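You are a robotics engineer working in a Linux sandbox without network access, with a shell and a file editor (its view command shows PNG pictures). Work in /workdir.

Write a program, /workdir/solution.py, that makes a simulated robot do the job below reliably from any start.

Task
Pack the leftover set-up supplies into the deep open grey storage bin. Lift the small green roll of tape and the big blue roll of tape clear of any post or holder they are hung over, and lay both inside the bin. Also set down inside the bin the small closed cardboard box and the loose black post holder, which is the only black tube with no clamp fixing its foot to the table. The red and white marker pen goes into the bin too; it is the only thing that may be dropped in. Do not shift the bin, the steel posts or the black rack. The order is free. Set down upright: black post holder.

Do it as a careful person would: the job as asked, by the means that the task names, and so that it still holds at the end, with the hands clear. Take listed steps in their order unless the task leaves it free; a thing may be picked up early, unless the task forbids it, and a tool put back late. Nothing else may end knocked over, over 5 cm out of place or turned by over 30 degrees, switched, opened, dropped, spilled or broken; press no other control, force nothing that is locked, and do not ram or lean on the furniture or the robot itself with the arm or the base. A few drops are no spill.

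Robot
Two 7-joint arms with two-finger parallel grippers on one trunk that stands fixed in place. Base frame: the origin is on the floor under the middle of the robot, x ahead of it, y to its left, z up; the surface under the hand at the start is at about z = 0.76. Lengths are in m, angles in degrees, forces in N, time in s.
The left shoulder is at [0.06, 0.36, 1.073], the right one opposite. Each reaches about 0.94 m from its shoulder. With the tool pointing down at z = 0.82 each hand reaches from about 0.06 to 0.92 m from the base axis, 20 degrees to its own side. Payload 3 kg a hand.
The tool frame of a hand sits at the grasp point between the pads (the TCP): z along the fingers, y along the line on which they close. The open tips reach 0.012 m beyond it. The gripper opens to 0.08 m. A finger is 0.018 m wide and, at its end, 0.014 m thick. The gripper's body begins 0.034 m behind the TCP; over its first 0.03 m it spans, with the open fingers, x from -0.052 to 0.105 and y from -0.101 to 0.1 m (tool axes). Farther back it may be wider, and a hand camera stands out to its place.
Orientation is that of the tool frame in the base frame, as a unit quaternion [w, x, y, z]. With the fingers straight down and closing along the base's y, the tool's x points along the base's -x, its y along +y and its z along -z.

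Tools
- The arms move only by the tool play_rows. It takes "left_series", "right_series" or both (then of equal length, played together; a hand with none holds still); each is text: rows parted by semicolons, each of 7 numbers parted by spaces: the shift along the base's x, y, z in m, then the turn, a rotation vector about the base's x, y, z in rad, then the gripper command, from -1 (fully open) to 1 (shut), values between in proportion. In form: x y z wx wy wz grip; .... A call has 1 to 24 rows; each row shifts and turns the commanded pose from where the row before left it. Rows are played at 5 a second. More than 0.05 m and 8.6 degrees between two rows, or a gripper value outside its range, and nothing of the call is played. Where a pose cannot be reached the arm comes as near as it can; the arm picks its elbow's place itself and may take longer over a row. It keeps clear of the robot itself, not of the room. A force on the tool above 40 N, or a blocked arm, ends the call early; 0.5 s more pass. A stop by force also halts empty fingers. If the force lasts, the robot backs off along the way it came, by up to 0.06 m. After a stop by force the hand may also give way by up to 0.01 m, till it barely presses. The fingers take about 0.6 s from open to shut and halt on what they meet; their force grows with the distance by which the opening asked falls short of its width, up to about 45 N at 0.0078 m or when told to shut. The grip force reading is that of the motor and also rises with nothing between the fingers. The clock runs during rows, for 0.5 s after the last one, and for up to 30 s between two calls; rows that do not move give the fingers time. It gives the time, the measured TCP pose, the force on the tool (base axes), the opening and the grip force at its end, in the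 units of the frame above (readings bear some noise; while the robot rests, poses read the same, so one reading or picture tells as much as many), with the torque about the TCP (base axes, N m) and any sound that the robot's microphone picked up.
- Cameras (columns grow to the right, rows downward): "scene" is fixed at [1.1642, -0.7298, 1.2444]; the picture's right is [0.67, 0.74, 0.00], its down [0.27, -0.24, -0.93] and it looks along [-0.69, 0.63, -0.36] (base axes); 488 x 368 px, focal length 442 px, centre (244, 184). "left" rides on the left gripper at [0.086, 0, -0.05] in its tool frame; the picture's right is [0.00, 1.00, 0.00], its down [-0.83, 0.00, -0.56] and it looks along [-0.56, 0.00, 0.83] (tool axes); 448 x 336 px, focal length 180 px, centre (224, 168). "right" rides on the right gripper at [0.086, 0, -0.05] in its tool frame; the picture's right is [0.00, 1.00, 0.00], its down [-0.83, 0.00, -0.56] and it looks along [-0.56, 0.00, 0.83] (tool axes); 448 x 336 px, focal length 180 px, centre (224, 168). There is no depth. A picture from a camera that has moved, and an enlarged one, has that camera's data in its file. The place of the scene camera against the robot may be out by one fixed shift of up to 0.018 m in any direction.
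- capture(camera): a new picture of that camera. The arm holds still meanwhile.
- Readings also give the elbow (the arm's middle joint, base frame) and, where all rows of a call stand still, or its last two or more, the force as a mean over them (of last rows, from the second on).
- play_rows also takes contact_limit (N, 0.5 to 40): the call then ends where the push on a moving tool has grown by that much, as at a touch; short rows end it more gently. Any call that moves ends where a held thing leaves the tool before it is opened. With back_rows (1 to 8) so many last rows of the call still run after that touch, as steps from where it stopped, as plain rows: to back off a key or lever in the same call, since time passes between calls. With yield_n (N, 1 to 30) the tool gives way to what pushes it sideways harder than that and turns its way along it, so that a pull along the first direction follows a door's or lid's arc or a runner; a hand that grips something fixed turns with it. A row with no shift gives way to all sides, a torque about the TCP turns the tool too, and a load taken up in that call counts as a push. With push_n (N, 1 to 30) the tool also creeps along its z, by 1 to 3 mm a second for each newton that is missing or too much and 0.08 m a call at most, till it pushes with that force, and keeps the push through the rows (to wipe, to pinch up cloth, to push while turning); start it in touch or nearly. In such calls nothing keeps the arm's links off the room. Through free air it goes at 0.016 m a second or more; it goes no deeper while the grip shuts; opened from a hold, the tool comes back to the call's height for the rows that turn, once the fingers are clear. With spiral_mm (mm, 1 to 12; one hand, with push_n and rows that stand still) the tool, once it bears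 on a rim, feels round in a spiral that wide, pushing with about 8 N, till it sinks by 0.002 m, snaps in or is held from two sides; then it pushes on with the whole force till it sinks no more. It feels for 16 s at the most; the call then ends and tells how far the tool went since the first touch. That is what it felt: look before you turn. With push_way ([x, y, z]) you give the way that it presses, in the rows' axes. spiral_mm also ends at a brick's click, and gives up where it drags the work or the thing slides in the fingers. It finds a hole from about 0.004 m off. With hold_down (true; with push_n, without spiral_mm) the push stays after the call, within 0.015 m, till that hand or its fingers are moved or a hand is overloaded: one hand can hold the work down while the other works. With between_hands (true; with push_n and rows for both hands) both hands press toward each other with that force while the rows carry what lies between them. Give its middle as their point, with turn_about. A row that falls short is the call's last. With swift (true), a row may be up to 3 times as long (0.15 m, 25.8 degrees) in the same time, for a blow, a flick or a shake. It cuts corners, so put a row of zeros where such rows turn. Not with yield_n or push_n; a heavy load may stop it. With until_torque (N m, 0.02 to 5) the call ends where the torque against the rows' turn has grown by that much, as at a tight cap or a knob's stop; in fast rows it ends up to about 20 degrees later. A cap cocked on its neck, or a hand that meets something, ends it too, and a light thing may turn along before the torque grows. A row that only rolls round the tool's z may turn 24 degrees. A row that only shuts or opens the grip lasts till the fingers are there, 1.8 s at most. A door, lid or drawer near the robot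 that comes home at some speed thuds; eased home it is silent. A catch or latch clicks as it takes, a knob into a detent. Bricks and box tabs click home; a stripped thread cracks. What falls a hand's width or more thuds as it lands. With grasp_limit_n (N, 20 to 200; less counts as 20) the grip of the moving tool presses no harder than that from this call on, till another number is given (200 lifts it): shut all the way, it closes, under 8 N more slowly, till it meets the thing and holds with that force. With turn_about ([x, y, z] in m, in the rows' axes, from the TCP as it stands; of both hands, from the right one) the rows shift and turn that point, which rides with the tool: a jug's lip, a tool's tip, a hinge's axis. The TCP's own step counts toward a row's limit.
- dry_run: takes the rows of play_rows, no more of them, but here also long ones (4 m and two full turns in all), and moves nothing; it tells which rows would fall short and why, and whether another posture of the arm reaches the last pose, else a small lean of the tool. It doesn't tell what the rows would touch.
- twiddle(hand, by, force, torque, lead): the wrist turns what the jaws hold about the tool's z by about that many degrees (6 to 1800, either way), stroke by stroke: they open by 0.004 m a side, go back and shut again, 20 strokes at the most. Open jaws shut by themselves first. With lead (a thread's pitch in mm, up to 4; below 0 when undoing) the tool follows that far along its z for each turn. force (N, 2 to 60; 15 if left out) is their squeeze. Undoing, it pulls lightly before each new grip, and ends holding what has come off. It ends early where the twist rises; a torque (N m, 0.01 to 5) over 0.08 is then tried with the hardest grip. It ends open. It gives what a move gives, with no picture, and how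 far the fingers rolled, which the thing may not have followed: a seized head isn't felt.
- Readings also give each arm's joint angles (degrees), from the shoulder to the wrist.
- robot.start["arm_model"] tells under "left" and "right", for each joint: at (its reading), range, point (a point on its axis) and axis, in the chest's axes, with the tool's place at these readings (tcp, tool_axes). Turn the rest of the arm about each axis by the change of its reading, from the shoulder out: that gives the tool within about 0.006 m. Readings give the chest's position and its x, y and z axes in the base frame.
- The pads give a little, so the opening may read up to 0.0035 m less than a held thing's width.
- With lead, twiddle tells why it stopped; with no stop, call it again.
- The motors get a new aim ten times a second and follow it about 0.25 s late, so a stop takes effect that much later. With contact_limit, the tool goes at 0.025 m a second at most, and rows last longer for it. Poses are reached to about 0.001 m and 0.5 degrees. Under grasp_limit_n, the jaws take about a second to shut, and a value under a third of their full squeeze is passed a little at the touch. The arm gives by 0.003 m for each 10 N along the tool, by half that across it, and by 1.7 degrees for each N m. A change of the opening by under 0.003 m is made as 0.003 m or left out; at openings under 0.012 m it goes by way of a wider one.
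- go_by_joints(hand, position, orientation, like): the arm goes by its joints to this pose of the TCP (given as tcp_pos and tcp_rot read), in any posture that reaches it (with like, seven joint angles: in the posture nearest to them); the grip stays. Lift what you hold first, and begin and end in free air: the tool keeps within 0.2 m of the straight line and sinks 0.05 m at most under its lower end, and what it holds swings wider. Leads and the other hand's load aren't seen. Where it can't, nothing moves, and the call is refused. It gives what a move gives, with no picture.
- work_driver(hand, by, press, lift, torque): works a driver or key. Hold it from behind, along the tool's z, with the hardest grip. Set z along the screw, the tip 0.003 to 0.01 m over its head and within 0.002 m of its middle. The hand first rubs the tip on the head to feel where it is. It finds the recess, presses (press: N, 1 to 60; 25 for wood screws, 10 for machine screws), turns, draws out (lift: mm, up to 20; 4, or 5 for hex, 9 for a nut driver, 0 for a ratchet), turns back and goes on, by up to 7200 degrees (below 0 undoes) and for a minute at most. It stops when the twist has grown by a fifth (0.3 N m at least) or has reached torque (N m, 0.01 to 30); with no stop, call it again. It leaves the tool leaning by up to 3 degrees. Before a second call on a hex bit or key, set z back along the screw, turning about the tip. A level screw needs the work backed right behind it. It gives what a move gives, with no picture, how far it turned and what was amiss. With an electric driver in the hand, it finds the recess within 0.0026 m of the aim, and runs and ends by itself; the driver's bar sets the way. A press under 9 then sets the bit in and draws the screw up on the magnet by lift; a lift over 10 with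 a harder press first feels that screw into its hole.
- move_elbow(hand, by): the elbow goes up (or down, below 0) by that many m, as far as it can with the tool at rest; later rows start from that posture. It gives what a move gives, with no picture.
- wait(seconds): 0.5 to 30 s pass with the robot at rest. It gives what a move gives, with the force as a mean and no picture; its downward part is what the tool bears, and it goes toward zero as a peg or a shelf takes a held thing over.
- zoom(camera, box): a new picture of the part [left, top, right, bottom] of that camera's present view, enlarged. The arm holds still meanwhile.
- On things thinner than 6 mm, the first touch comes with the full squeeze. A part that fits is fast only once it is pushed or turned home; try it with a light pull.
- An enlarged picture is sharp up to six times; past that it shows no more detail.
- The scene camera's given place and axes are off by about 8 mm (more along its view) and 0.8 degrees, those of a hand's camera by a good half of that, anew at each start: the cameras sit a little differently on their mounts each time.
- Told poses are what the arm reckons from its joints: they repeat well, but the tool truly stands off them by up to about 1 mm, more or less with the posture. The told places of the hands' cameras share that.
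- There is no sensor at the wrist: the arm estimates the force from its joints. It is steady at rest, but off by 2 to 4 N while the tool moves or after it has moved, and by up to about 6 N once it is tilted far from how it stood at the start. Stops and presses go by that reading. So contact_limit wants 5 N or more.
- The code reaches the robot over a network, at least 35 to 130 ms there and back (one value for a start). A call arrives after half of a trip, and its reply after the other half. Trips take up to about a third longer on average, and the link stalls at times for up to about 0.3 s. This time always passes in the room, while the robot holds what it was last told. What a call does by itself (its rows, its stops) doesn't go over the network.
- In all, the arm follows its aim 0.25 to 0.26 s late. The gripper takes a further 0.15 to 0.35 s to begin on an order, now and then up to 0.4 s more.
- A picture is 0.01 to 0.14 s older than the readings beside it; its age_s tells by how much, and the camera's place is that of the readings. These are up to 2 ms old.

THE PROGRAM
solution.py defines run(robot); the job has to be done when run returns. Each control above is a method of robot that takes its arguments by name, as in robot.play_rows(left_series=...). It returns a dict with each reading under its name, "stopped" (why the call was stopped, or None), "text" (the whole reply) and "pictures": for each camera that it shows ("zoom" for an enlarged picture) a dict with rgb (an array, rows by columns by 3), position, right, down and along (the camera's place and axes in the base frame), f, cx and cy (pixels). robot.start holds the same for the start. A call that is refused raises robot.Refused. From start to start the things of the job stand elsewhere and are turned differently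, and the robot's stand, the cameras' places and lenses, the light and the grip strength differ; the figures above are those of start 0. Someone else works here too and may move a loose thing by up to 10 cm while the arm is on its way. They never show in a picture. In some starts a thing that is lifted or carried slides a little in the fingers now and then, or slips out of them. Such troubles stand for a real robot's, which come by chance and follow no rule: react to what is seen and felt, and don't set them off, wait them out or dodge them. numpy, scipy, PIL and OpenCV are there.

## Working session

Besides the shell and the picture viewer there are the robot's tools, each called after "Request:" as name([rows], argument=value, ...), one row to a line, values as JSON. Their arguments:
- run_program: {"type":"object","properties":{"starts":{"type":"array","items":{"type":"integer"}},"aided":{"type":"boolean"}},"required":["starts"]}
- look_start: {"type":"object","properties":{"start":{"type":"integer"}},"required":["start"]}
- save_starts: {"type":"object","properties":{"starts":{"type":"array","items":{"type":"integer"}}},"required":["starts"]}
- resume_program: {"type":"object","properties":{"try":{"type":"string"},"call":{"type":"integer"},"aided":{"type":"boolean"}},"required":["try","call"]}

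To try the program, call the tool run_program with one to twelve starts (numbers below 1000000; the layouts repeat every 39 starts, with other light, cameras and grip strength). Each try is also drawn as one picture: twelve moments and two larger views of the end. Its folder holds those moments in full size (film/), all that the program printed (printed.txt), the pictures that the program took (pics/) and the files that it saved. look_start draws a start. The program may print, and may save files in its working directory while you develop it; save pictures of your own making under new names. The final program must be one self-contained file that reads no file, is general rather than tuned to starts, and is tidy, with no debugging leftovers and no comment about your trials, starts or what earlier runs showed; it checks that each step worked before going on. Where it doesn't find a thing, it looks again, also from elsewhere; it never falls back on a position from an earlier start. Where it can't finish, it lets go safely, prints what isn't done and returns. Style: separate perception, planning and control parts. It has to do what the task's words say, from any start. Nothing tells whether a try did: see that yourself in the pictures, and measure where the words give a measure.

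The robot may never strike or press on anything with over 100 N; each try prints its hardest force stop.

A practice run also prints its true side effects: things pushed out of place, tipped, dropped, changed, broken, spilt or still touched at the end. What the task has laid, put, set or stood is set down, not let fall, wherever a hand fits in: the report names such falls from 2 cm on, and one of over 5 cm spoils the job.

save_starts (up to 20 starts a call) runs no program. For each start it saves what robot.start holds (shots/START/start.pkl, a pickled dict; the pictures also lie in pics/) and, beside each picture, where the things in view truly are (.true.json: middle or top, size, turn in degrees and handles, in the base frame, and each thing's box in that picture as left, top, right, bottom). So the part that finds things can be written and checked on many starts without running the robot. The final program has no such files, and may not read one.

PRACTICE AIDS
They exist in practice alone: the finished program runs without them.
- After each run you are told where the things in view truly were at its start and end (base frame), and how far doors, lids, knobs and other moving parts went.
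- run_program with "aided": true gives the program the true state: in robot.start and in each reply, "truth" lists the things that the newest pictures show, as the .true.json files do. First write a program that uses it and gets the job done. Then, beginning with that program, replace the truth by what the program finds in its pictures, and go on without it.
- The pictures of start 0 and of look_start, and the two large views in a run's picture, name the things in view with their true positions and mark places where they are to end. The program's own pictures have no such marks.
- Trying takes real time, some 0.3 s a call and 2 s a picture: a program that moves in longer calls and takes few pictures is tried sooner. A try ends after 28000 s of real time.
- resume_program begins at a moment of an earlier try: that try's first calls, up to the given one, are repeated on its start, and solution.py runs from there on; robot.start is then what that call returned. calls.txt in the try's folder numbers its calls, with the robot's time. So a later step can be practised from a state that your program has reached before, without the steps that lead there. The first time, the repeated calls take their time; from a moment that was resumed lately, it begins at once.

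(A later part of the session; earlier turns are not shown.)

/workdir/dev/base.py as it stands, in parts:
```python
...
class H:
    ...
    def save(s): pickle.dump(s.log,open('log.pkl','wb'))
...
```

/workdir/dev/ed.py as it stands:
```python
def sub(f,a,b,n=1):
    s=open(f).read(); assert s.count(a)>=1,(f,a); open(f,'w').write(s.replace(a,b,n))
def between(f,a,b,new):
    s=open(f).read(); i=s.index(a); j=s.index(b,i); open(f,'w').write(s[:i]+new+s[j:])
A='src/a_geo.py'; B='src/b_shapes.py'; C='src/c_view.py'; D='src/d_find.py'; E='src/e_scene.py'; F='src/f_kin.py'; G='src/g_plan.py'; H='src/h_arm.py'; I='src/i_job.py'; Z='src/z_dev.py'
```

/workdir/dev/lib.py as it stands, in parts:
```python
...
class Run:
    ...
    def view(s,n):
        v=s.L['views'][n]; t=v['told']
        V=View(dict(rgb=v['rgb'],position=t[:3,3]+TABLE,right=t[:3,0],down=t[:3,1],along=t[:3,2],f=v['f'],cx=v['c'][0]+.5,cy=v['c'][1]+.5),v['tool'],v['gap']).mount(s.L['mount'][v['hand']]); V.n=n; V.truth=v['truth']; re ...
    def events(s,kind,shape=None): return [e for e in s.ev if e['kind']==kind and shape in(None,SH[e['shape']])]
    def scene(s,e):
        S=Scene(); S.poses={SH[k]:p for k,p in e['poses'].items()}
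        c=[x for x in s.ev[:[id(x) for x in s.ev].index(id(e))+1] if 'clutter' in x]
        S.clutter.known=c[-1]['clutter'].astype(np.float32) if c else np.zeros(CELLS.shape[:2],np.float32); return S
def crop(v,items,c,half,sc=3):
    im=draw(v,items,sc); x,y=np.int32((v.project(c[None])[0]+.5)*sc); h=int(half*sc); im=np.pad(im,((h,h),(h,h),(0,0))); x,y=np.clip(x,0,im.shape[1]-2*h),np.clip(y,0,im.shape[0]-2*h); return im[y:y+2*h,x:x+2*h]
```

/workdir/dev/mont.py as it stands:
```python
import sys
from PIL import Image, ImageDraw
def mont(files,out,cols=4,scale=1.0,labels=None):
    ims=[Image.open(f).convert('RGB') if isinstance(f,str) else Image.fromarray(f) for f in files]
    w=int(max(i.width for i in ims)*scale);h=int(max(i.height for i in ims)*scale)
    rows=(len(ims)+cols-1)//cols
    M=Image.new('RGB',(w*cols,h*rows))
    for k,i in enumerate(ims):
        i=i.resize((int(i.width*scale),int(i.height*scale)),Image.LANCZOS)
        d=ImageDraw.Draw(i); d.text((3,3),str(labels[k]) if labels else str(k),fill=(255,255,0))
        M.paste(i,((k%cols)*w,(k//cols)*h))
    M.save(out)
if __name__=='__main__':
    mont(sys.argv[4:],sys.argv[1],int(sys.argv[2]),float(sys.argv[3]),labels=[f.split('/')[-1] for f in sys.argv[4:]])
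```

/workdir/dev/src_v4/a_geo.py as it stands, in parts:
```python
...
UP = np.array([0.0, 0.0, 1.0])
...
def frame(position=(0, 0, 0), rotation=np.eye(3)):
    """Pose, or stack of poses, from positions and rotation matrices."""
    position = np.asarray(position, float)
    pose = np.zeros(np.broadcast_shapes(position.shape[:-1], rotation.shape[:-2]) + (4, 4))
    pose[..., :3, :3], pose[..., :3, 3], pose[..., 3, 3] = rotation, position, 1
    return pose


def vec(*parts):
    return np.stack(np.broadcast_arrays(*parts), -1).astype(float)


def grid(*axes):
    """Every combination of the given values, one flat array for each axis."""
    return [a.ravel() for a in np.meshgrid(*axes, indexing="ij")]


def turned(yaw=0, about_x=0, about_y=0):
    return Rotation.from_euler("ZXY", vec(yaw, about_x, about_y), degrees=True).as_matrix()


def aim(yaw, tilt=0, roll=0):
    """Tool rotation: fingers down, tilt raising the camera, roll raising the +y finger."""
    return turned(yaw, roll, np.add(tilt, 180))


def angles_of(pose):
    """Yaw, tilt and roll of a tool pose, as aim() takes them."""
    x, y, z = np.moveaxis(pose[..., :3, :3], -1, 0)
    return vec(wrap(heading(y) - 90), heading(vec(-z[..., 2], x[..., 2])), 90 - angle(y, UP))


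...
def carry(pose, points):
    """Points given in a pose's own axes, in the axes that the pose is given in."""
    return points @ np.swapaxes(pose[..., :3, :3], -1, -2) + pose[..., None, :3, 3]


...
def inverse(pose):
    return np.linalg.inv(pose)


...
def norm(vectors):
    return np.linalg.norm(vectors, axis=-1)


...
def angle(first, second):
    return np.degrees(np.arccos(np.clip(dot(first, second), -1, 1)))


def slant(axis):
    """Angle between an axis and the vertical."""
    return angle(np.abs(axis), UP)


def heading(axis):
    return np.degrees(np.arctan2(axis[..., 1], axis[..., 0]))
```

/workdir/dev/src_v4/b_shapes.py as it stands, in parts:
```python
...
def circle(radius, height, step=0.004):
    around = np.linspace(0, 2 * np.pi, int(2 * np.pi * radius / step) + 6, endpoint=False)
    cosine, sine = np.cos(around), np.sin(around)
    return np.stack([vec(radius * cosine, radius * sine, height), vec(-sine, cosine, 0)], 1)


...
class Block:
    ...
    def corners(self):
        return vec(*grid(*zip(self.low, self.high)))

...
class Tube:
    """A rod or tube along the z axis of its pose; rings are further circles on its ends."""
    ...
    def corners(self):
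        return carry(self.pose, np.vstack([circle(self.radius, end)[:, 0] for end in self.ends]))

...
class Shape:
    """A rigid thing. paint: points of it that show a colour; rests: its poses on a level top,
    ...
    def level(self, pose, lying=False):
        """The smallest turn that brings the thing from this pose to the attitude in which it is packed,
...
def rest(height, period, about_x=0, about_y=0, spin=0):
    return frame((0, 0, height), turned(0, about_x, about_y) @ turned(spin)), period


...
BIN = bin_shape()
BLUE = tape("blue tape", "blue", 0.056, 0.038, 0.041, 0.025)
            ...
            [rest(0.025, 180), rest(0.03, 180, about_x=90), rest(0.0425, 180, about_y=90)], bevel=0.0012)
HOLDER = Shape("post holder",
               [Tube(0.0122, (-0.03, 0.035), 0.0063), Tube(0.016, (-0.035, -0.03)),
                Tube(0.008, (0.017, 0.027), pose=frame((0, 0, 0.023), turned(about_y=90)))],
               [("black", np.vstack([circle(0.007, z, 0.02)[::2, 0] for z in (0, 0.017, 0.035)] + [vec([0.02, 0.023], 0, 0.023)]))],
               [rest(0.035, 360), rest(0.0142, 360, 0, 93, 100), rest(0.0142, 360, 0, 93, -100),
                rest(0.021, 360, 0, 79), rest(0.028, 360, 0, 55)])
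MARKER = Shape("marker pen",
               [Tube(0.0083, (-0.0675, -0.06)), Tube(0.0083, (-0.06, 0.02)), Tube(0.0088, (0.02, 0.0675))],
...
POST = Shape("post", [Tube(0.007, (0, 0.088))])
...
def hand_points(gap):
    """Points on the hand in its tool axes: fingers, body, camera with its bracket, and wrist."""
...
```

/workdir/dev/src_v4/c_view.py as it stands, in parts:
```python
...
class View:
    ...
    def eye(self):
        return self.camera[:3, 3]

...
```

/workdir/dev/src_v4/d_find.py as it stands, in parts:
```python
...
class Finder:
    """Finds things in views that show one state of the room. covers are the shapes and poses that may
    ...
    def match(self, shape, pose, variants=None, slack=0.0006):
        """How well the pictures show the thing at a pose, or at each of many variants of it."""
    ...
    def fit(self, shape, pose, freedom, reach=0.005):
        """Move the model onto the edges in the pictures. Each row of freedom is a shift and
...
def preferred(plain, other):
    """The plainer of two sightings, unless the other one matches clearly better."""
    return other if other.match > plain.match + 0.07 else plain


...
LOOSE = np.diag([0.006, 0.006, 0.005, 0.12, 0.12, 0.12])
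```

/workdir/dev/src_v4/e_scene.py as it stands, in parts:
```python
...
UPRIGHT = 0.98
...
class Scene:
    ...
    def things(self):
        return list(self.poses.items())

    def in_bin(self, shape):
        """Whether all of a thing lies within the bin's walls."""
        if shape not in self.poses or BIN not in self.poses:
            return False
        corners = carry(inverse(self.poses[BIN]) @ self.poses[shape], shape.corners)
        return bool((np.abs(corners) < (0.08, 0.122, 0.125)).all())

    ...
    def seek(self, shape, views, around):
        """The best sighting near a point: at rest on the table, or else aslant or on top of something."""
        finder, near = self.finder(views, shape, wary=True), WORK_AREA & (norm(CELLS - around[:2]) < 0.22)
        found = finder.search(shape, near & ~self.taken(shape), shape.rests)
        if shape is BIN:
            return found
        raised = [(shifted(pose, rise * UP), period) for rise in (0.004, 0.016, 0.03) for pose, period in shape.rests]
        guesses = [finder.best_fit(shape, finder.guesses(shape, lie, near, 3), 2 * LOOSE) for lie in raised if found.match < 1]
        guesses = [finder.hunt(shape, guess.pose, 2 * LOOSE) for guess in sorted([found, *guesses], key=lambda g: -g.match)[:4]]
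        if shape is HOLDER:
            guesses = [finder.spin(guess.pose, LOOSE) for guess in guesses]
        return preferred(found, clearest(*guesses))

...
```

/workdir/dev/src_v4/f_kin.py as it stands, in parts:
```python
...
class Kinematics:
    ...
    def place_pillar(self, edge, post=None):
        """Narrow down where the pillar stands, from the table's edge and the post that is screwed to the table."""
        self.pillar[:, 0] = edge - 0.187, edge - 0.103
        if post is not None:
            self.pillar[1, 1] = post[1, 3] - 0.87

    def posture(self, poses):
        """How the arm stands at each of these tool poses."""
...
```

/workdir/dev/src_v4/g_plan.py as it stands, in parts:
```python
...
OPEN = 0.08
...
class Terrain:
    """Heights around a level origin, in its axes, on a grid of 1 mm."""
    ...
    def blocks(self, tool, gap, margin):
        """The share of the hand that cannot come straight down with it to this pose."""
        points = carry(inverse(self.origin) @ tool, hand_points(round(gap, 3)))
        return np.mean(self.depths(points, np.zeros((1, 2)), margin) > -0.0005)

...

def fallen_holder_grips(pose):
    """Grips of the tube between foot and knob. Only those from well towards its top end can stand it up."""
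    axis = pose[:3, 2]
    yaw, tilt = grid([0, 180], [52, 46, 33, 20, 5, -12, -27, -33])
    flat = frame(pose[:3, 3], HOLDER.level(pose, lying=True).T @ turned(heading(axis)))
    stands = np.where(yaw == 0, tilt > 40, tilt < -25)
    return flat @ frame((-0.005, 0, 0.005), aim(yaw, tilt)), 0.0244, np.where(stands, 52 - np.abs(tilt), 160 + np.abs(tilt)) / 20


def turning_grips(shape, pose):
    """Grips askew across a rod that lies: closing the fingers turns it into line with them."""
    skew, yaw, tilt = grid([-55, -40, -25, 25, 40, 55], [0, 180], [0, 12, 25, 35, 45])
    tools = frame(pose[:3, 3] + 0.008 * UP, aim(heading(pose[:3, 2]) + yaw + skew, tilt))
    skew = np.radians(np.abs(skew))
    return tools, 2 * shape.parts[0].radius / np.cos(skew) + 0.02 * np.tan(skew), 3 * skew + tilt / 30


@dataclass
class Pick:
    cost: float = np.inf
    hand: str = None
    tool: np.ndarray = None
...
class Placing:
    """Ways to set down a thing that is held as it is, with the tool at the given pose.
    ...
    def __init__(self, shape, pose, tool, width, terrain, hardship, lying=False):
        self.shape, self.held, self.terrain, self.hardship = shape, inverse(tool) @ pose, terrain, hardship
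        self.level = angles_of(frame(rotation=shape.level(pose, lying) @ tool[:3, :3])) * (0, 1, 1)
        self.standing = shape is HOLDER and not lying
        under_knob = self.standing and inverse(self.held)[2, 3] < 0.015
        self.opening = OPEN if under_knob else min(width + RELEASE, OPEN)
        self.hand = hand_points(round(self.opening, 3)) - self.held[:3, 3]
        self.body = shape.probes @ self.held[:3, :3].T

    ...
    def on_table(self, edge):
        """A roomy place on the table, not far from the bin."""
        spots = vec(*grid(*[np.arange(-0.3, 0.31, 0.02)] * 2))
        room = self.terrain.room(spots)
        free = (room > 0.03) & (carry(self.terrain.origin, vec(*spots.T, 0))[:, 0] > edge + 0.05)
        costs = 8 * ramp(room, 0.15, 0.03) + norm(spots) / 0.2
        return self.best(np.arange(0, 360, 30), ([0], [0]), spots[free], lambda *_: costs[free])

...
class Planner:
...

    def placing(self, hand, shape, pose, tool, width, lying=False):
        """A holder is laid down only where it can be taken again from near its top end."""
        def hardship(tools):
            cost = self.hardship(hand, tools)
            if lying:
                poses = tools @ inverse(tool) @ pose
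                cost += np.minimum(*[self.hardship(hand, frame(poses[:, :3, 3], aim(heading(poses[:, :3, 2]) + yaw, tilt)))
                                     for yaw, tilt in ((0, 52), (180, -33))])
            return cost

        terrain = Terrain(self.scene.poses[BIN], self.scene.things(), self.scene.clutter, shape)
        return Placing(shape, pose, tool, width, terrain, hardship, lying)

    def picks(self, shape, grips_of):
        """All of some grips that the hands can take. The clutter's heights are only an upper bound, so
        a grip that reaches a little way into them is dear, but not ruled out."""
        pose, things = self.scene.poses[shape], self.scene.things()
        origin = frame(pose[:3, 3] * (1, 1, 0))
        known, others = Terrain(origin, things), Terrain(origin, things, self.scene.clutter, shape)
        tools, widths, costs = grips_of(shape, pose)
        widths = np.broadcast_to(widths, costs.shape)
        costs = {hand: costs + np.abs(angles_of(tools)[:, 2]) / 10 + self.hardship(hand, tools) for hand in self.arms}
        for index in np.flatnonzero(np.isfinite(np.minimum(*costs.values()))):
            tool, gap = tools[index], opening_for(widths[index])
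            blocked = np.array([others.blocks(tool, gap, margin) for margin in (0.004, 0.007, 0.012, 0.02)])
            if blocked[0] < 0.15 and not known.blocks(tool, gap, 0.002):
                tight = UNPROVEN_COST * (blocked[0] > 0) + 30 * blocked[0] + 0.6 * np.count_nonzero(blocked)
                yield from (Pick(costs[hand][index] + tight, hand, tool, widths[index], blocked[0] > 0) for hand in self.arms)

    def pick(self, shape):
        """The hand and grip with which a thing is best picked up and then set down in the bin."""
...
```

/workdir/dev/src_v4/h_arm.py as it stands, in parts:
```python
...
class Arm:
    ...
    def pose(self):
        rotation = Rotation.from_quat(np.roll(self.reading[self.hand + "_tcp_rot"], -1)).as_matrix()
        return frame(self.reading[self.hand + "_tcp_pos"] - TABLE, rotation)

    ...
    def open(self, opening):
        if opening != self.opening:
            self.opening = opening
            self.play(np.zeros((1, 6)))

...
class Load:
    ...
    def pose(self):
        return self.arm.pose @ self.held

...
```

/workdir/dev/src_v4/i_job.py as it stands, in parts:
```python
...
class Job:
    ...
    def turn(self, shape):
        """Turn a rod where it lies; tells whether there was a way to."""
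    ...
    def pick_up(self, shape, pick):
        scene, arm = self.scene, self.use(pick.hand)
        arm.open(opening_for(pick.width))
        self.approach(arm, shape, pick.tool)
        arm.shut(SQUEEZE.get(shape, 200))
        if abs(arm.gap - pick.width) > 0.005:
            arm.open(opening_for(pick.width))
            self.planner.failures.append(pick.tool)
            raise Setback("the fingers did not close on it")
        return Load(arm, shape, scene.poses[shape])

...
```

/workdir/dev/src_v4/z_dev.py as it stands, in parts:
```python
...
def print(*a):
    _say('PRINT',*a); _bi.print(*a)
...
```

```bash
cd /workdir/dev; grep -v "   search" ../runs/022_start119/log.txt | sed -n '/\[216/,/\[305/p' | cut -c1-170 | grep -v "PRINT\|PLACE"; cat > m4.py <<'EOF'
from lib import *
R=Run(sys.argv[1]); want=[int(a) for a in sys.argv[2:]]; ims=[]
for e in R.ev:
    if e['shape']=='post holder' and e.get('found') is not None:
        for n in e['views']:
            if n in want:
                want.remove(n); v=R.view(n); p=v.tool@e['found'] if e['kind']=='in_hand' else e['found']
                half=v.focal*.06/norm(p[:3,3]-v.eye)
                ims+=[cv2.resize(crop(v,it,p[:3,3],half,330/2/half),(330,330)) for it in ([],[(HOLDER,p)])]
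while len(ims)%4: ims.append(ims[0]*0)
from PIL import Image
Image.fromarray(np.vstack([np.hstack(ims[i:i+4]) for i in range(0,len(ims),4)])).save('v/m4.png')
EOF
python m4.py 022_start119 24 25 51 53 58 59
```

```text
[216 444s 133c]    confirm post holder [48, 49, 50] 0.51 err [10.4, -5.3, -3.0] yaw 112.7 tilt 88/93
[216 444s 165c]    SEEK post holder [48, 49, 50] 0.97 [0.667, 0.296, 0.014] err [0.5, 0.1, 1.2] yaw 117.4 tilt 87/93
[216 444s 166c] PICK post holder left 33.2  [0.665, 0.292, 0.019] [58.0, 8.0, 0.0]
[221 483s 168c]    confirm post holder [51] 0.88 err [8.9, 0.4, -10.2] yaw -61.6 tilt 90/93
[223 487s 169c]    confirm post holder [52] 1.08 err [2.8, 4.2, -4.5] yaw 117.0 tilt 90/93
[225 491s 169c]    shut 0.0243 32.4
[231 500s 170c]    in_hand post holder 53 1.10/1.08 moved [-5.0, 1.6, 2.4] [3.0, -2.0, 0.0] gap 0.0243 err [2.1, 4.8, -2.4] yaw 119.0 tilt 89/93
[237 507s 171c]    in_hand post holder 54 1.12/1.11 moved [1.1, -0.4, 0.3] [2.0, -0.0, 0.0] gap 0.0243 err [3.1, 2.3, -2.3] yaw 112.6 tilt 90/92
[251 533s 175c]    confirm post holder [55, 56, 57] 0.65 err [11.9, 0.0, 4.3] yaw -24.8 tilt 87/93
[251 533s 185c]    SEEK post holder [55, 56, 57] 1.02 [0.67, 0.284, 0.014] err [-2.0, -0.5, 1.2] yaw 179.7 tilt 87/93
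[251 533s 186c] PICK post holder left 33.2  [0.665, 0.281, 0.019] [28.0, 8.0, 0.0]
[258 562s 188c]    confirm post holder [58] 0.98 err [-2.6, -0.1, 1.5] yaw -178.7 tilt 86/93
[260 566s 189c]    confirm post holder [59] 1.07 err [3.5, 2.2, -3.7] yaw -179.5 tilt 89/93
[271 584s 192c]    confirm post holder [60, 61, 62] 1.03 err [-0.8, 0.9, 0.9] yaw 176.3 tilt 85/93
[271 584s 193c] PICK post holder left 33.2  [0.666, 0.283, 0.019] [26.0, 10.0, 0.0]
[278 602s 194c]    confirm post holder [63] 0.85 err [3.6, 2.5, -5.8] yaw -180.0 tilt 90/93
[288 619s 198c]    confirm post holder [64, 65, 66] 1.05 err [-0.5, 1.3, -0.5] yaw 176.4 tilt 84/93
[288 619s 199c] PICK post holder left 33.2  [0.667, 0.283, 0.018] [25.0, 11.0, 0.0]
[295 638s 200c]    confirm post holder [67] 0.85 err [3.4, 2.3, -5.8] yaw -179.4 tilt 90/93
[297 642s 201c]    confirm post holder [68] 1.07 err [3.4, 2.0, -3.8] yaw -179.6 tilt 89/93
[299 645s 201c]    shut 0.0243 32.2
[305 655s 202c]    in_hand post holder 69 1.05/1.04 moved [-4.8, -0.5, 2.4] [0.0, -4.0, 1.0] gap 0.0243 err [3.2, 3.2, -3.5] yaw 174.5 tilt 88/93
```

View /workdir/dev/v/m4.png

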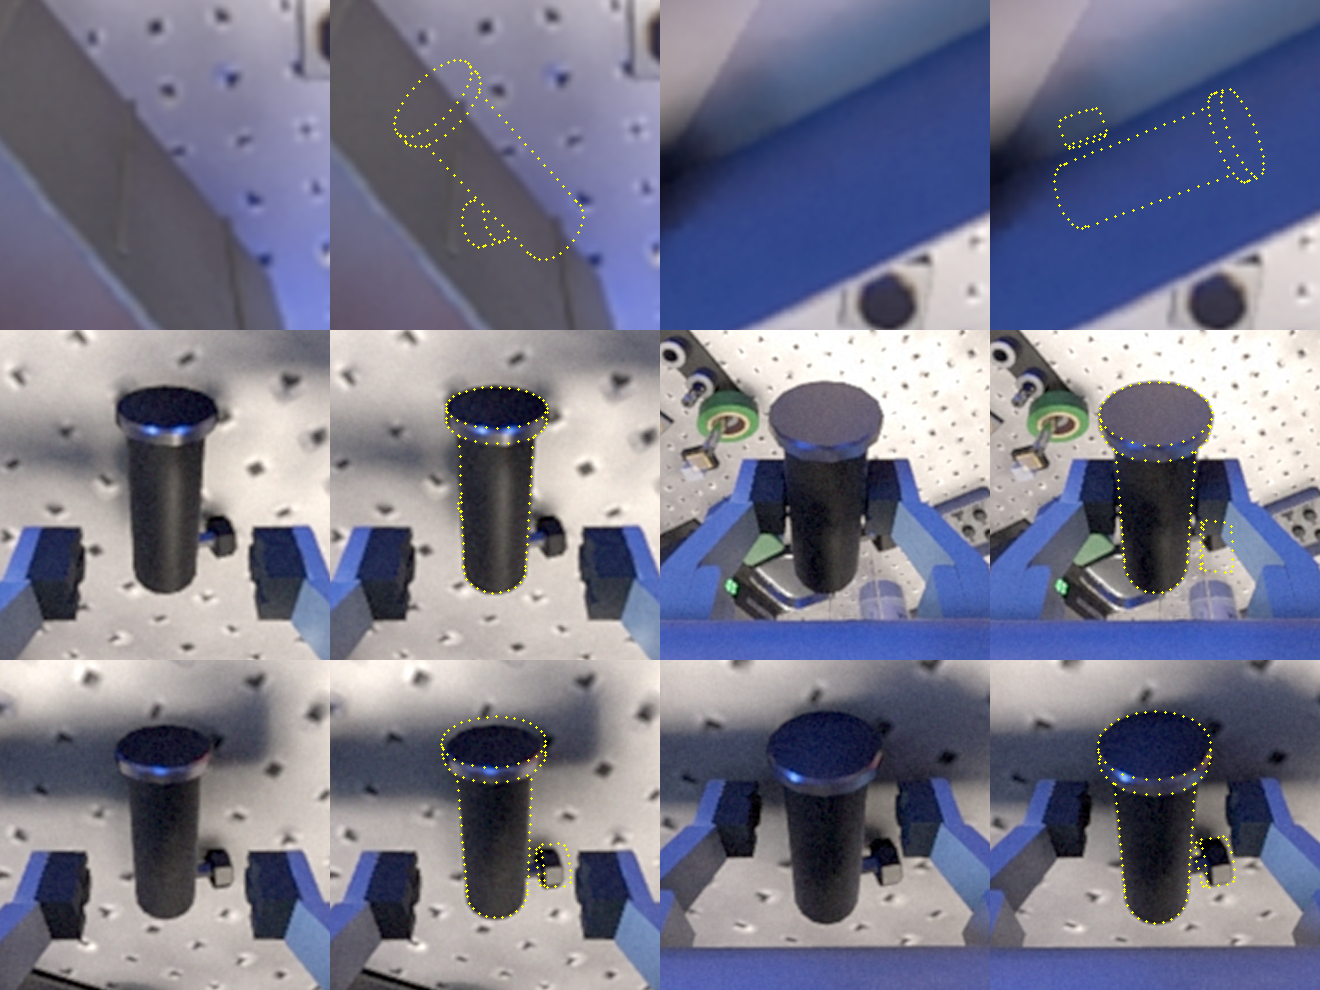

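```bash
cd /workdir/dev; cat > h1.py <<'EOF'
from lib import *
from scipy.optimize import minimize
R=Run('022_start119')
def ev(n): return [e for e in R.ev if e['shape']=='post holder' and e['views'][:1]==[n]][-1]
sets=[([55,56,57,58,59],ev(55)['found']),([64,65,66,67,68],ev(64)['found']),([48,49,50,51,52],ev(48)['found'])]
sets=[([R.view(n) for n in ns],p) for ns,p in sets]
for d,ns in (('022_start122',[15,16,17,18,19]),('022_start128',[15,16,17,18,19])):
    Q=Run(d); es=[e for e in Q.events('confirm',HOLDER)][:3]; ns=sum([e['views'] for e in es],[]); print(ns)
    sets.append(([Q.view(n) for n in ns],es[0]['found']))
def model(r,fr,ft,top,kr,k0,k1,kz,bore=.0063):
    return Shape('post holder',[Tube(r,(-.035+ft,top),bore),Tube(fr,(-.035,-.035+ft)),Tube(kr,(k0,k1),pose=frame((0,0,kz),turned(about_y=90)))],[],HOLDER.rests)
x=np.array([.0122,.016,.005,.035,.008,.017,.027,.023]); names='r fr ft top kr k0 k1 kz'.split()
def score(x,refit=True):
    S=model(*x); tot=[]
    for i,(V,p) in enumerate(sets):
        q=Finder(V).fit(S,p,LOOSE,0.003)
        tot.append(np.mean([Finder([v]).match(S,q,slack=.0003) for v in V[-2:]]))
    return np.mean(tot)
print(score(x))
for it in range(2):
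  for k in (1,0,3,2,4,6,5,7):
    ds=np.array([-1,-.5,0,.5,1])*(.0005 if k==0 else .002 if k>3 and it==0 else .001)
    sc=[score(x+np.eye(8)[k]*d) for d in ds]; x=x+np.eye(8)[k]*ds[np.argmax(sc)]
    print(names[k],np.round(sc,3),round(x[k],4),flush=True)
S=model(*x); ims=[]
for V,p in sets[:4]:
    q=Finder(V).fit(S,p,LOOSE,0.003)
    for v in V[-2:]:
        half=v.focal*.05/norm(q[:3,3]-v.eye); ims.append(cv2.resize(crop(v,[(S,q)],q[:3,3],half,330/2/half),(330,330)))
        print('single view shift',((Finder([v]).fit(S,q,LOOSE)-q)[:3,3]*1000).round(1))
from PIL import Image
Image.fromarray(np.vstack([np.hstack(ims[i:i+4]) for i in range(0,len(ims),4)])).save('v/m4.png')
EOF
time python h1.py
```

```text
[16, 17, 18, 19, 20]
[16, 17, 18, 19, 20]
0.48197308614625456
fr [0.502 0.491 0.482 0.46  0.459] 0.015
r [0.518 0.51  0.502 0.499 0.482] 0.0117
top [0.526 0.522 0.518 0.514 0.522] 0.034
ft [0.515 0.521 0.526 0.53  0.562] 0.006
kr [0.571 0.572 0.562 0.546 0.542] 0.007
k1 [0.57  0.574 0.572 0.573 0.575] 0.029
k0 [0.538 0.538 0.575 0.577 0.57 ] 0.018
kz [0.564 0.567 0.577 0.574 0.57 ] 0.023
fr [0.568 0.577 0.577 0.567 0.537] 0.015
r [0.57  0.58  0.577 0.573 0.567] 0.0114
top [0.562 0.565 0.58  0.579 0.576] 0.034
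ft [0.55  0.574 0.58  0.57  0.55 ] 0.006
kr [0.572 0.561 0.58  0.56  0.561] 0.007
k1 [0.565 0.575 0.58  0.572 0.57 ] 0.029
k0 [0.573 0.577 0.58  0.573 0.571] 0.018
kz [0.564 0.563 0.58  0.569 0.567] 0.023
single view shift [ 0.7  0.6 -1.5]
single view shift [ 0.7  0.2 -0.4]
single view shift [ 0.5  0.3 -1.4]
single view shift [ 0.2 -0.   0.1]
single view shift [ 0.7  0.9 -1.3]
single view shift [0.2 0.4 0.6]
single view shift [0.1 1.8 1.1]
single view shift [0.3 2.2 1.6]
real	0m58.613s
user	0m53.805s
sys	0m0.266s
```

View /workdir/dev/v/m4.png

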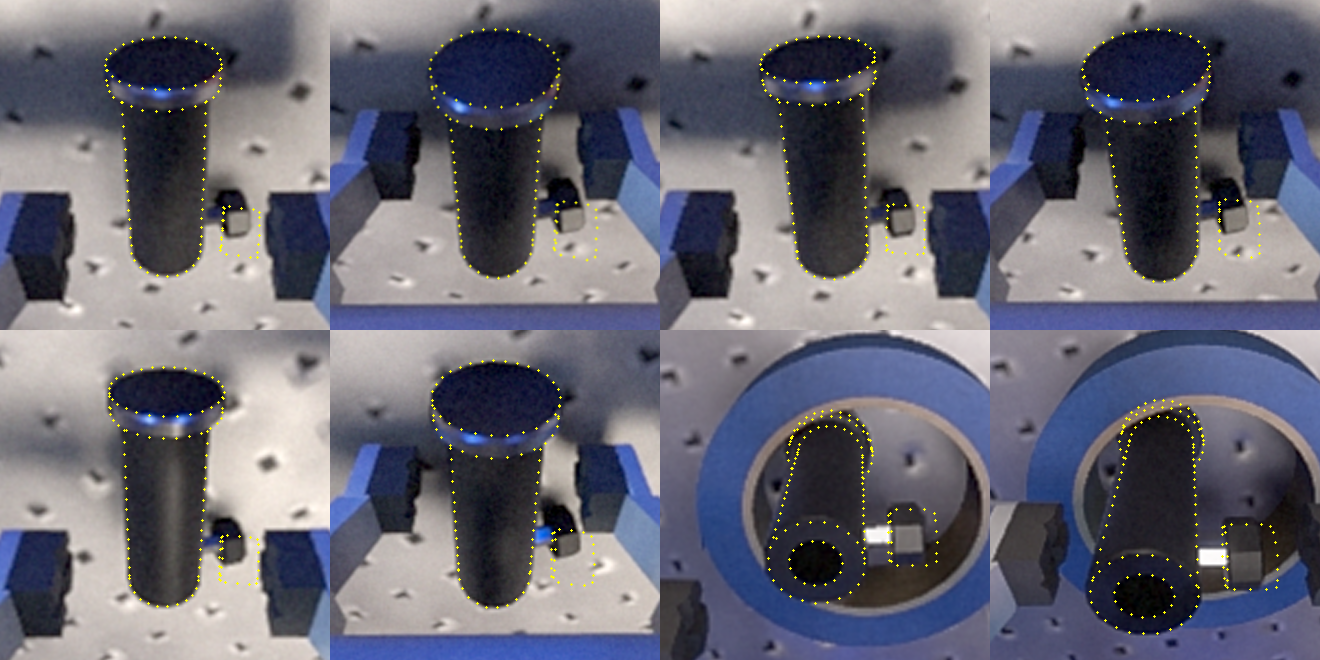

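```bash
cd /workdir/dev; python - <<'EOF'
import pickle
L=pickle.load(open('/workdir/runs/022_start119/log.pkl','rb'))
print(L['views'][-1]['truth']['post holder'])
EOF
cat > h2.py <<'EOF'
exec(open('h1.py').read().split("x=np.array")[0])
x=np.array([.012,.015,.006,.035,.0065,.018,.026,.021]); names='r fr ft top kr k0 k1 kz'.split()
S=model(*x); P=[Finder(V).fit(S,p,LOOSE,0.003) for V,p in sets]
spins=np.arange(-24,25,3)
def kscore(kr,k0,k1,kz):
    S=model(*x[:4],kr,k0,k1,kz); Kn=Shape('k',S.parts[2:]); out=[]
    for (V,_),p in zip(sets,P):
        F=Finder(V[-2:],[(Shape('t',S.parts[:2]),p)])
        m=F.match(Kn,p,p@frame(rotation=turned(spins)),slack=.0003); out.append((m.max(),spins[m.argmax()]))
    return np.mean([o[0] for o in out]),[o[1] for o in out]
res=sorted([(kscore(*k),k) for k in zip(*grid([.006,.007],[.017,.018,.019],[.024,.025,.026],np.arange(.018,.0255,.001)))],key=lambda r:-r[0][0])
for r in res[:8]: print(round(r[0][0],3),np.array(r[0][1]),np.round(r[1],4))
x[4:]=res[0][1]; S=model(*x); ims=[]
for (V,_),p,s in list(zip(sets,P,res[0][0][1]))[1:]:
    q=Finder(V).fit(S,p@frame(rotation=turned(s)),LOOSE,0.002); print(q[:3,3].round(4),q[2,:3].round(2))
    for v in V[-2:]:
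        half=v.focal*.05/norm(q[:3,3]-v.eye); ims.append(cv2.resize(crop(v,[(S,q)],q[:3,3],half,330/2/half),(330,330)))
        print('single view shift',((Finder([v]).fit(S,q,LOOSE)-q)[:3,3]*1000).round(1))
from PIL import Image
Image.fromarray(np.vstack([np.hstack(ims[i:i+4]) for i in range(0,len(ims),4)])).save('v/m4.png')
EOF
time python h2.py
```

```text
{'name': 'tall post holder', 'centre': [0.636, 0.21, 0.774], 'size': [0.032, 0.043, 0.07], 'yaw': -158.0, 'tilt': 93, 'foot_top_z': [0.757, 0.792]}
[16, 17, 18, 19, 20]
[16, 17, 18, 19, 20]
0.332 [-15  -9 -21   3   6] [0.007 0.018 0.026 0.024]
0.329 [-12  -6 -21   3   9] [0.007 0.018 0.026 0.023]
0.326 [-15  -9 -21   6   9] [0.006 0.019 0.026 0.025]
0.326 [-15  -9 -21   3   6] [0.007 0.019 0.025 0.024]
0.325 [-15  -9 -21   3   6] [0.007 0.018 0.025 0.024]
0.325 [-15 -12 -24   3   3] [0.007 0.018 0.026 0.025]
0.324 [-18 -12 -24   6   3] [0.007 0.019 0.025 0.025]
0.323 [-15 -12 -24   3   3] [0.007 0.018 0.025 0.025]
[0.6729 0.2854 0.0128] [-0.16  0.99 -0.04]
single view shift [ 0.9  0.4 -2.1]
single view shift [0.4 0.1 0. ]
[0.6668 0.2962 0.0146] [-0.2   0.98 -0.05]
single view shift [ 1.9  2.6 -3.3]
single view shift [ 1.2  2.1 -1.3]
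[0.61   0.1511 0.0337] [0.   0.01 1.  ]
single view shift [-0.2  0.7 -0.1]
single view shift [0.1 0.8 0.7]
[0.6592 0.1003 0.0351] [0. 0. 1.]
single view shift [-0.   0.2 -0.5]
single view shift [ 0.   0.6 -0.3]
real	0m6.351s
user	0m5.243s
sys	0m0.305s
```

View /workdir/dev/v/m4.png

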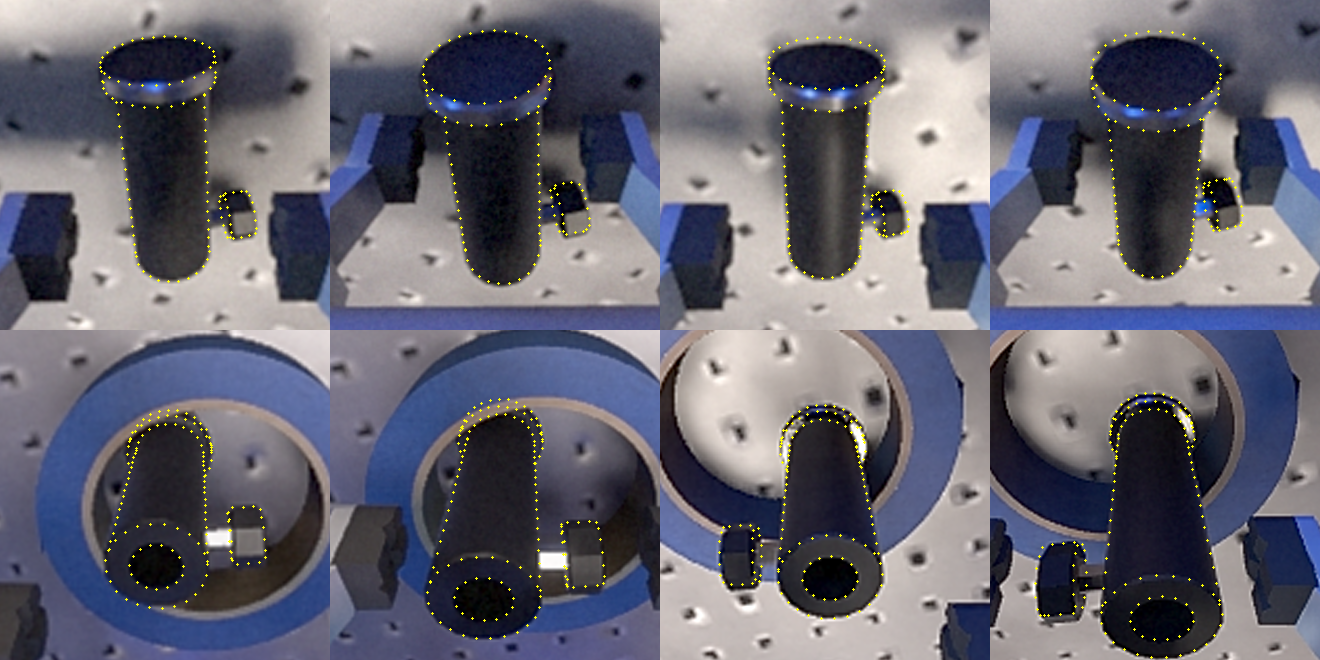

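```bash
cd /workdir/dev; cat > /tmp/p.py <<'EOF'
import sys; sys.path.insert(0,'/workdir/dev')
from ed import *
between(B,'HOLDER = Shape("post holder"','MARKER = Shape','''KNOB = Tube(0.007, (0.018, 0.026), pose=frame((0, 0, 0.024), turned(about_y=90)))
HOLDER = Shape("post holder", [Tube(0.012, (-0.029, 0.035), 0.0063), Tube(0.0152, (-0.035, -0.029)), KNOB],
               [("black", np.vstack([vec([0.021, 0.023], 0, 0.024),
                                     *[circle(0.007, z, 0.02)[::2, 0] for z in (0, 0.017, 0.035)]]))],
               [rest(0.035, 360), rest(0.014, 360, 0, 93, 100), rest(0.014, 360, 0, 93, -100),
                rest(0.021, 360, 0, 79), rest(0.031, 360, 0, 57), rest(0.029, 360, 0, 118)])
''')
sub(E,"    if shape is HOLDER:\n        found = preferred(found, Finder([view]).spin","    if shape is HOLDER and (view.tool @ held)[2, 2] < UPRIGHT:\n        found = preferred(found, Finder([view]).spin")
between(G,"def fallen_holder_grips","def turning_grips",'''def fallen_holder_grips(pose):
    """Grips across the tube, and from end to end. Only those that lean towards its top can stand it up."""
    flat = frame(pose[:3, 3], HOLDER.level(pose, lying=True).T @ turned(heading(pose[:3, 2])))
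    yaw, lean, along, above = grid([0, 180], [78, 65, 52, 44, 36, 20, 5, -12, -27, -40],
                                   [-0.016, -0.005, 0.005, 0.015, 0.026], [0.003, 0.007])
    tools = flat @ frame(vec(along, 0, above), aim(yaw, np.where(yaw == 0, lean, -lean)))
    stands = (lean > 33) & (carry(inverse(pose) @ tools, hand_points(OPEN)[::3])[..., 2].min(1) > -0.028)

    def meets_knob(spins):
        knob = carry(frame(rotation=turned(spins)), KNOB.corners()).reshape(-1, 3)
        x, y, z = np.moveaxis(carry(inverse(tools) @ pose, knob), -1, 0)
        return ((np.abs(x) < 0.01) & (np.abs(y) > 0.012) & (z < 0.013)).any(1)

    costs = np.where(stands, (78 - lean) / 40, 10) + slant(tools[:, :3, 2]) / 40 + above / 0.004
    costs += 1.5 * meets_knob(np.arange(0, 360, 20)) + 14 * meets_knob(np.array([-15, 0, 15]))
    yaw, tilt = grid([-90, 90], [0, 15, 30, 45])
    by_ends = flat @ frame(0.004 * UP, aim(yaw, tilt))
    return np.r_[tools, by_ends], np.repeat([0.0244, 0.07], [len(tools), len(by_ends)]), np.r_[costs, 15 + tilt / 20]


''')
sub(G,"under_knob = self.standing and inverse(self.held)[2, 3] < 0.015","under_knob = self.standing and inverse(self.held)[2, 3] < 0.02")
between(G,"    def placing(self","    def picks(",'''    def placing(self, hand, shape, pose, tool, width, lying=False):
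        terrain = Terrain(self.scene.poses[BIN], self.scene.things(), self.scene.clutter, shape)

        def hardship(tools):
            cost = self.hardship(hand, tools)
            return cost + self.standing_up(terrain, tools @ inverse(tool) @ pose) if lying else cost

        return Placing(shape, pose, tool, width, terrain, hardship, lying)

    def standing_up(self, terrain, poses):
        """For each pose of the lying holder, how hard it is to take it from towards its top."""
        tools = frame(poses[:, :3, 3] + 0.008 * UP, aim(heading(poses[:, :3, 2]), 55))
        costs = np.min([self.hardship(hand, tools) for hand in self.arms], 0)
        for index in np.flatnonzero(np.isfinite(costs)):
            costs[index] += sum(6 * (terrain.blocks(tools[index], 0.05, margin) > 0) for margin in (0.007, 0.012, 0.02))
        return costs

''')
sub(I,"        if abs(arm.gap - pick.width) > 0.005:","        if not -0.005 < arm.gap - pick.width < (0.017 if shape is HOLDER else 0.005):")
EOF
python /tmp/p.py; cat > q6.py <<'EOF'
from lib import *
for n in sys.argv[1:]:
    R=Run(n)
    for e in R.events('pick',HOLDER)[1:3]:
        S=R.scene(e); S.clutter.edge=S.poses[BLUE][0,3]-.16 if not S.in_bin(BLUE) else .41
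        for K in R.K.values(): K.place_pillar(S.clutter.edge,S.poses.get(POST))
        P=Planner(S,R.K); pose=S.poses[HOLDER]; t0=time.time()
        print(n,'pose',pose[:3,3].round(3),'axis',pose[:3,2].round(2),'knob',pose[:3,0].round(2),'in bin',(inverse(S.poses[BIN])@pose)[:3,3].round(3))
        pk=P.pick(HOLDER)
        if pk.hand is None: print('   none; turn',P.turn(HOLDER).cost); continue
        h=inverse(pose)@pk.tool
        print('   pick',pk.hand,round(pk.cost,1),pk.cramped,pk.width,angles_of(pk.tool).round(),'along %.3f off %.3f theta %.0f'%(h[2,3],norm(h[:2,3]),angle(h[:3,2],-UP)),'%.0fs'%(time.time()-t0))
        for ly in (False,True):
            pl=P.placing(pk.hand,HOLDER,pose,pk.tool,pk.width,ly).on_table(S.clutter.edge)
            if pl.tool is None: continue
            print('     lying' if ly else '     stand',round(pl.cost,1),pl.tool[:3,3].round(3),angles_of(pl.tool).round(),pl.opening,'low %.3f'%R.K[pk.hand].posture(pl.tool).low,'%.0fs'%(time.time()-t0))
            if ly:
                S.poses[HOLDER]=pl.rest; p2=P.pick(HOLDER); h=inverse(pl.rest)@p2.tool
                print('       then',p2.hand,round(p2.cost,1),p2.cramped,angles_of(p2.tool).round(),'along %.3f theta %.0f'%(h[2,3],angle(h[:3,2],-UP)))
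            break
EOF
time python q6.py 022_start119 022_start123 022_start124 022_start126 022_start127 022_start128 022_start129
```

```text
022_start119 pose [0.729 0.084 0.021] axis [ 0.9  -0.31 -0.31] knob [0.42 0.48 0.77] in bin [0.169 0.095 0.021]
   pick left 38.6 False 0.0244 [-19.   6.   0.] along 0.005 off 0.003 theta 102 1s
     lying 9.7 [0.674 0.285 0.035] [-122.  -12.    0.] 0.0334 low 0.186 2s
       then left 37.1 False [-122.    5.    0.] along 0.005 theta 85
022_start119 pose [0.73  0.083 0.025] axis [ 0.83 -0.32 -0.45] knob [0.54 0.67 0.51] in bin [0.17  0.094 0.025]
   pick left 48.2 True 0.0244 [-21.  15.   0.] along -0.016 off 0.007 theta 102 1s
     lying 9.7 [0.686 0.302 0.038] [-122.  -12.    0.] 0.0334 low 0.190 1s
       then left 36.3 False [-122.   20.    0.] along -0.005 theta 70
022_start123 pose [0.644 0.121 0.032] axis [ 0.68 -0.49  0.54] knob [ 0.72  0.31 -0.62] in bin [-0.2    0.09   0.032]
   pick right 29.5 False 0.0244 [145.  -3.   0.] along 0.005 off 0.007 theta 54 5s
     stand 4.1 [ 0.554 -0.269  0.04 ] [-58.  54.  -0.] 0.08 low 0.170 5s
022_start123 pose [0.645 0.121 0.031] axis [ 0.68 -0.47  0.56] knob [ 0.72  0.31 -0.62] in bin [-0.2    0.09   0.031]
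   pick right 29.5 False 0.0244 [145.  -2.   0.] along 0.005 off 0.007 theta 54 9s
     stand 4.1 [ 0.554 -0.269  0.04 ] [-58.  54.   0.] 0.08 low 0.170 9s
022_start124 pose [0.48  0.092 0.014] axis [-0.93  0.37 -0.05] knob [-0.38 -0.91  0.17] in bin [-0.114 -0.074  0.014]
   none; turn inf
022_start124 pose [0.481 0.092 0.015] axis [-0.93  0.36 -0.08] knob [-0.35 -0.93 -0.09] in bin [-0.115 -0.074  0.015]
   none; turn inf
022_start126 pose [0.655 0.131 0.029] axis [-0.94  0.27 -0.23] knob [ 0.19 -0.2  -0.96] in bin [0.107 0.21  0.029]
   none; turn 5.720061594676958
022_start126 pose [0.648 0.133 0.033] axis [ 0.78 -0.27  0.56] knob [ 0.61  0.15 -0.78] in bin [0.1   0.21  0.033]
   pick left 17.2 True 0.0244 [161. -31.  -0.] along 0.026 off 0.003 theta 25 5s
     stand 3.1 [ 0.508 -0.303  0.061] [173.  25.  -0.] 0.0334 low 0.178 6s
022_start127 pose [ 0.609 -0.052  0.017] axis [ 0.06 -1.   -0.08] knob [ 0.96  0.08 -0.27] in bin [0.044 0.043 0.017]
   none; turn inf
022_start127 pose [ 0.61  -0.053  0.017] axis [ 0.06 -1.   -0.05] knob [ 0.95  0.07 -0.29] in bin [0.045 0.043 0.017]
   none; turn inf
022_start128 pose [0.694 0.074 0.033] axis [ 0.74 -0.34  0.58] knob [ 0.67  0.39 -0.63] in bin [ 0.161 -0.154  0.033]
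   pick right 40.4 False 0.0244 [-25. -15.   0.] along 0.005 off 0.007 theta 70 3s
     lying 7.7 [0.557 0.171 0.031] [-131.   20.    0.] 0.0334 low 0.137 4s
       then left 30.0 False [-131.   52.    0.] along 0.005 theta 38
022_start128 pose [0.694 0.074 0.033] axis [ 0.74 -0.35  0.57] knob [ 0.67  0.38 -0.64] in bin [ 0.16  -0.154  0.033]
   pick right 40.4 False 0.0244 [-25. -15.   0.] along 0.005 off 0.007 theta 70 4s
     lying 7.7 [0.557 0.171 0.032] [-131.   20.    0.] 0.0334 low 0.138 5s
       then left 30.0 False [-131.   52.    0.] along 0.015 theta 38
022_start129 pose [0.684 0.12  0.03 ] axis [ 0.81 -0.41  0.42] knob [ 0.35 -0.25 -0.9 ] in bin [-0.067 -0.242  0.03 ]
   pick left 31.2 False 0.0244 [153. -11.   0.] along 0.015 off 0.007 theta 54 3s
     stand 6.3 [0.569 0.068 0.05 ] [37. 54. -0.] 0.08 low 0.146 3s
022_start129 pose [0.684 0.12  0.029] axis [ 0.79 -0.39  0.47] knob [ 0.39 -0.26 -0.88] in bin [-0.067 -0.241  0.029]
   pick left 30.5 False 0.0244 [154.  -8.  -0.] along 0.015 off 0.007 theta 54 4s
     stand 6.3 [0.569 0.068 0.05 ] [37. 54. -0.] 0.08 low 0.146 4s
real	1m35.068s
user	1m45.676s
sys	0m4.820s
```

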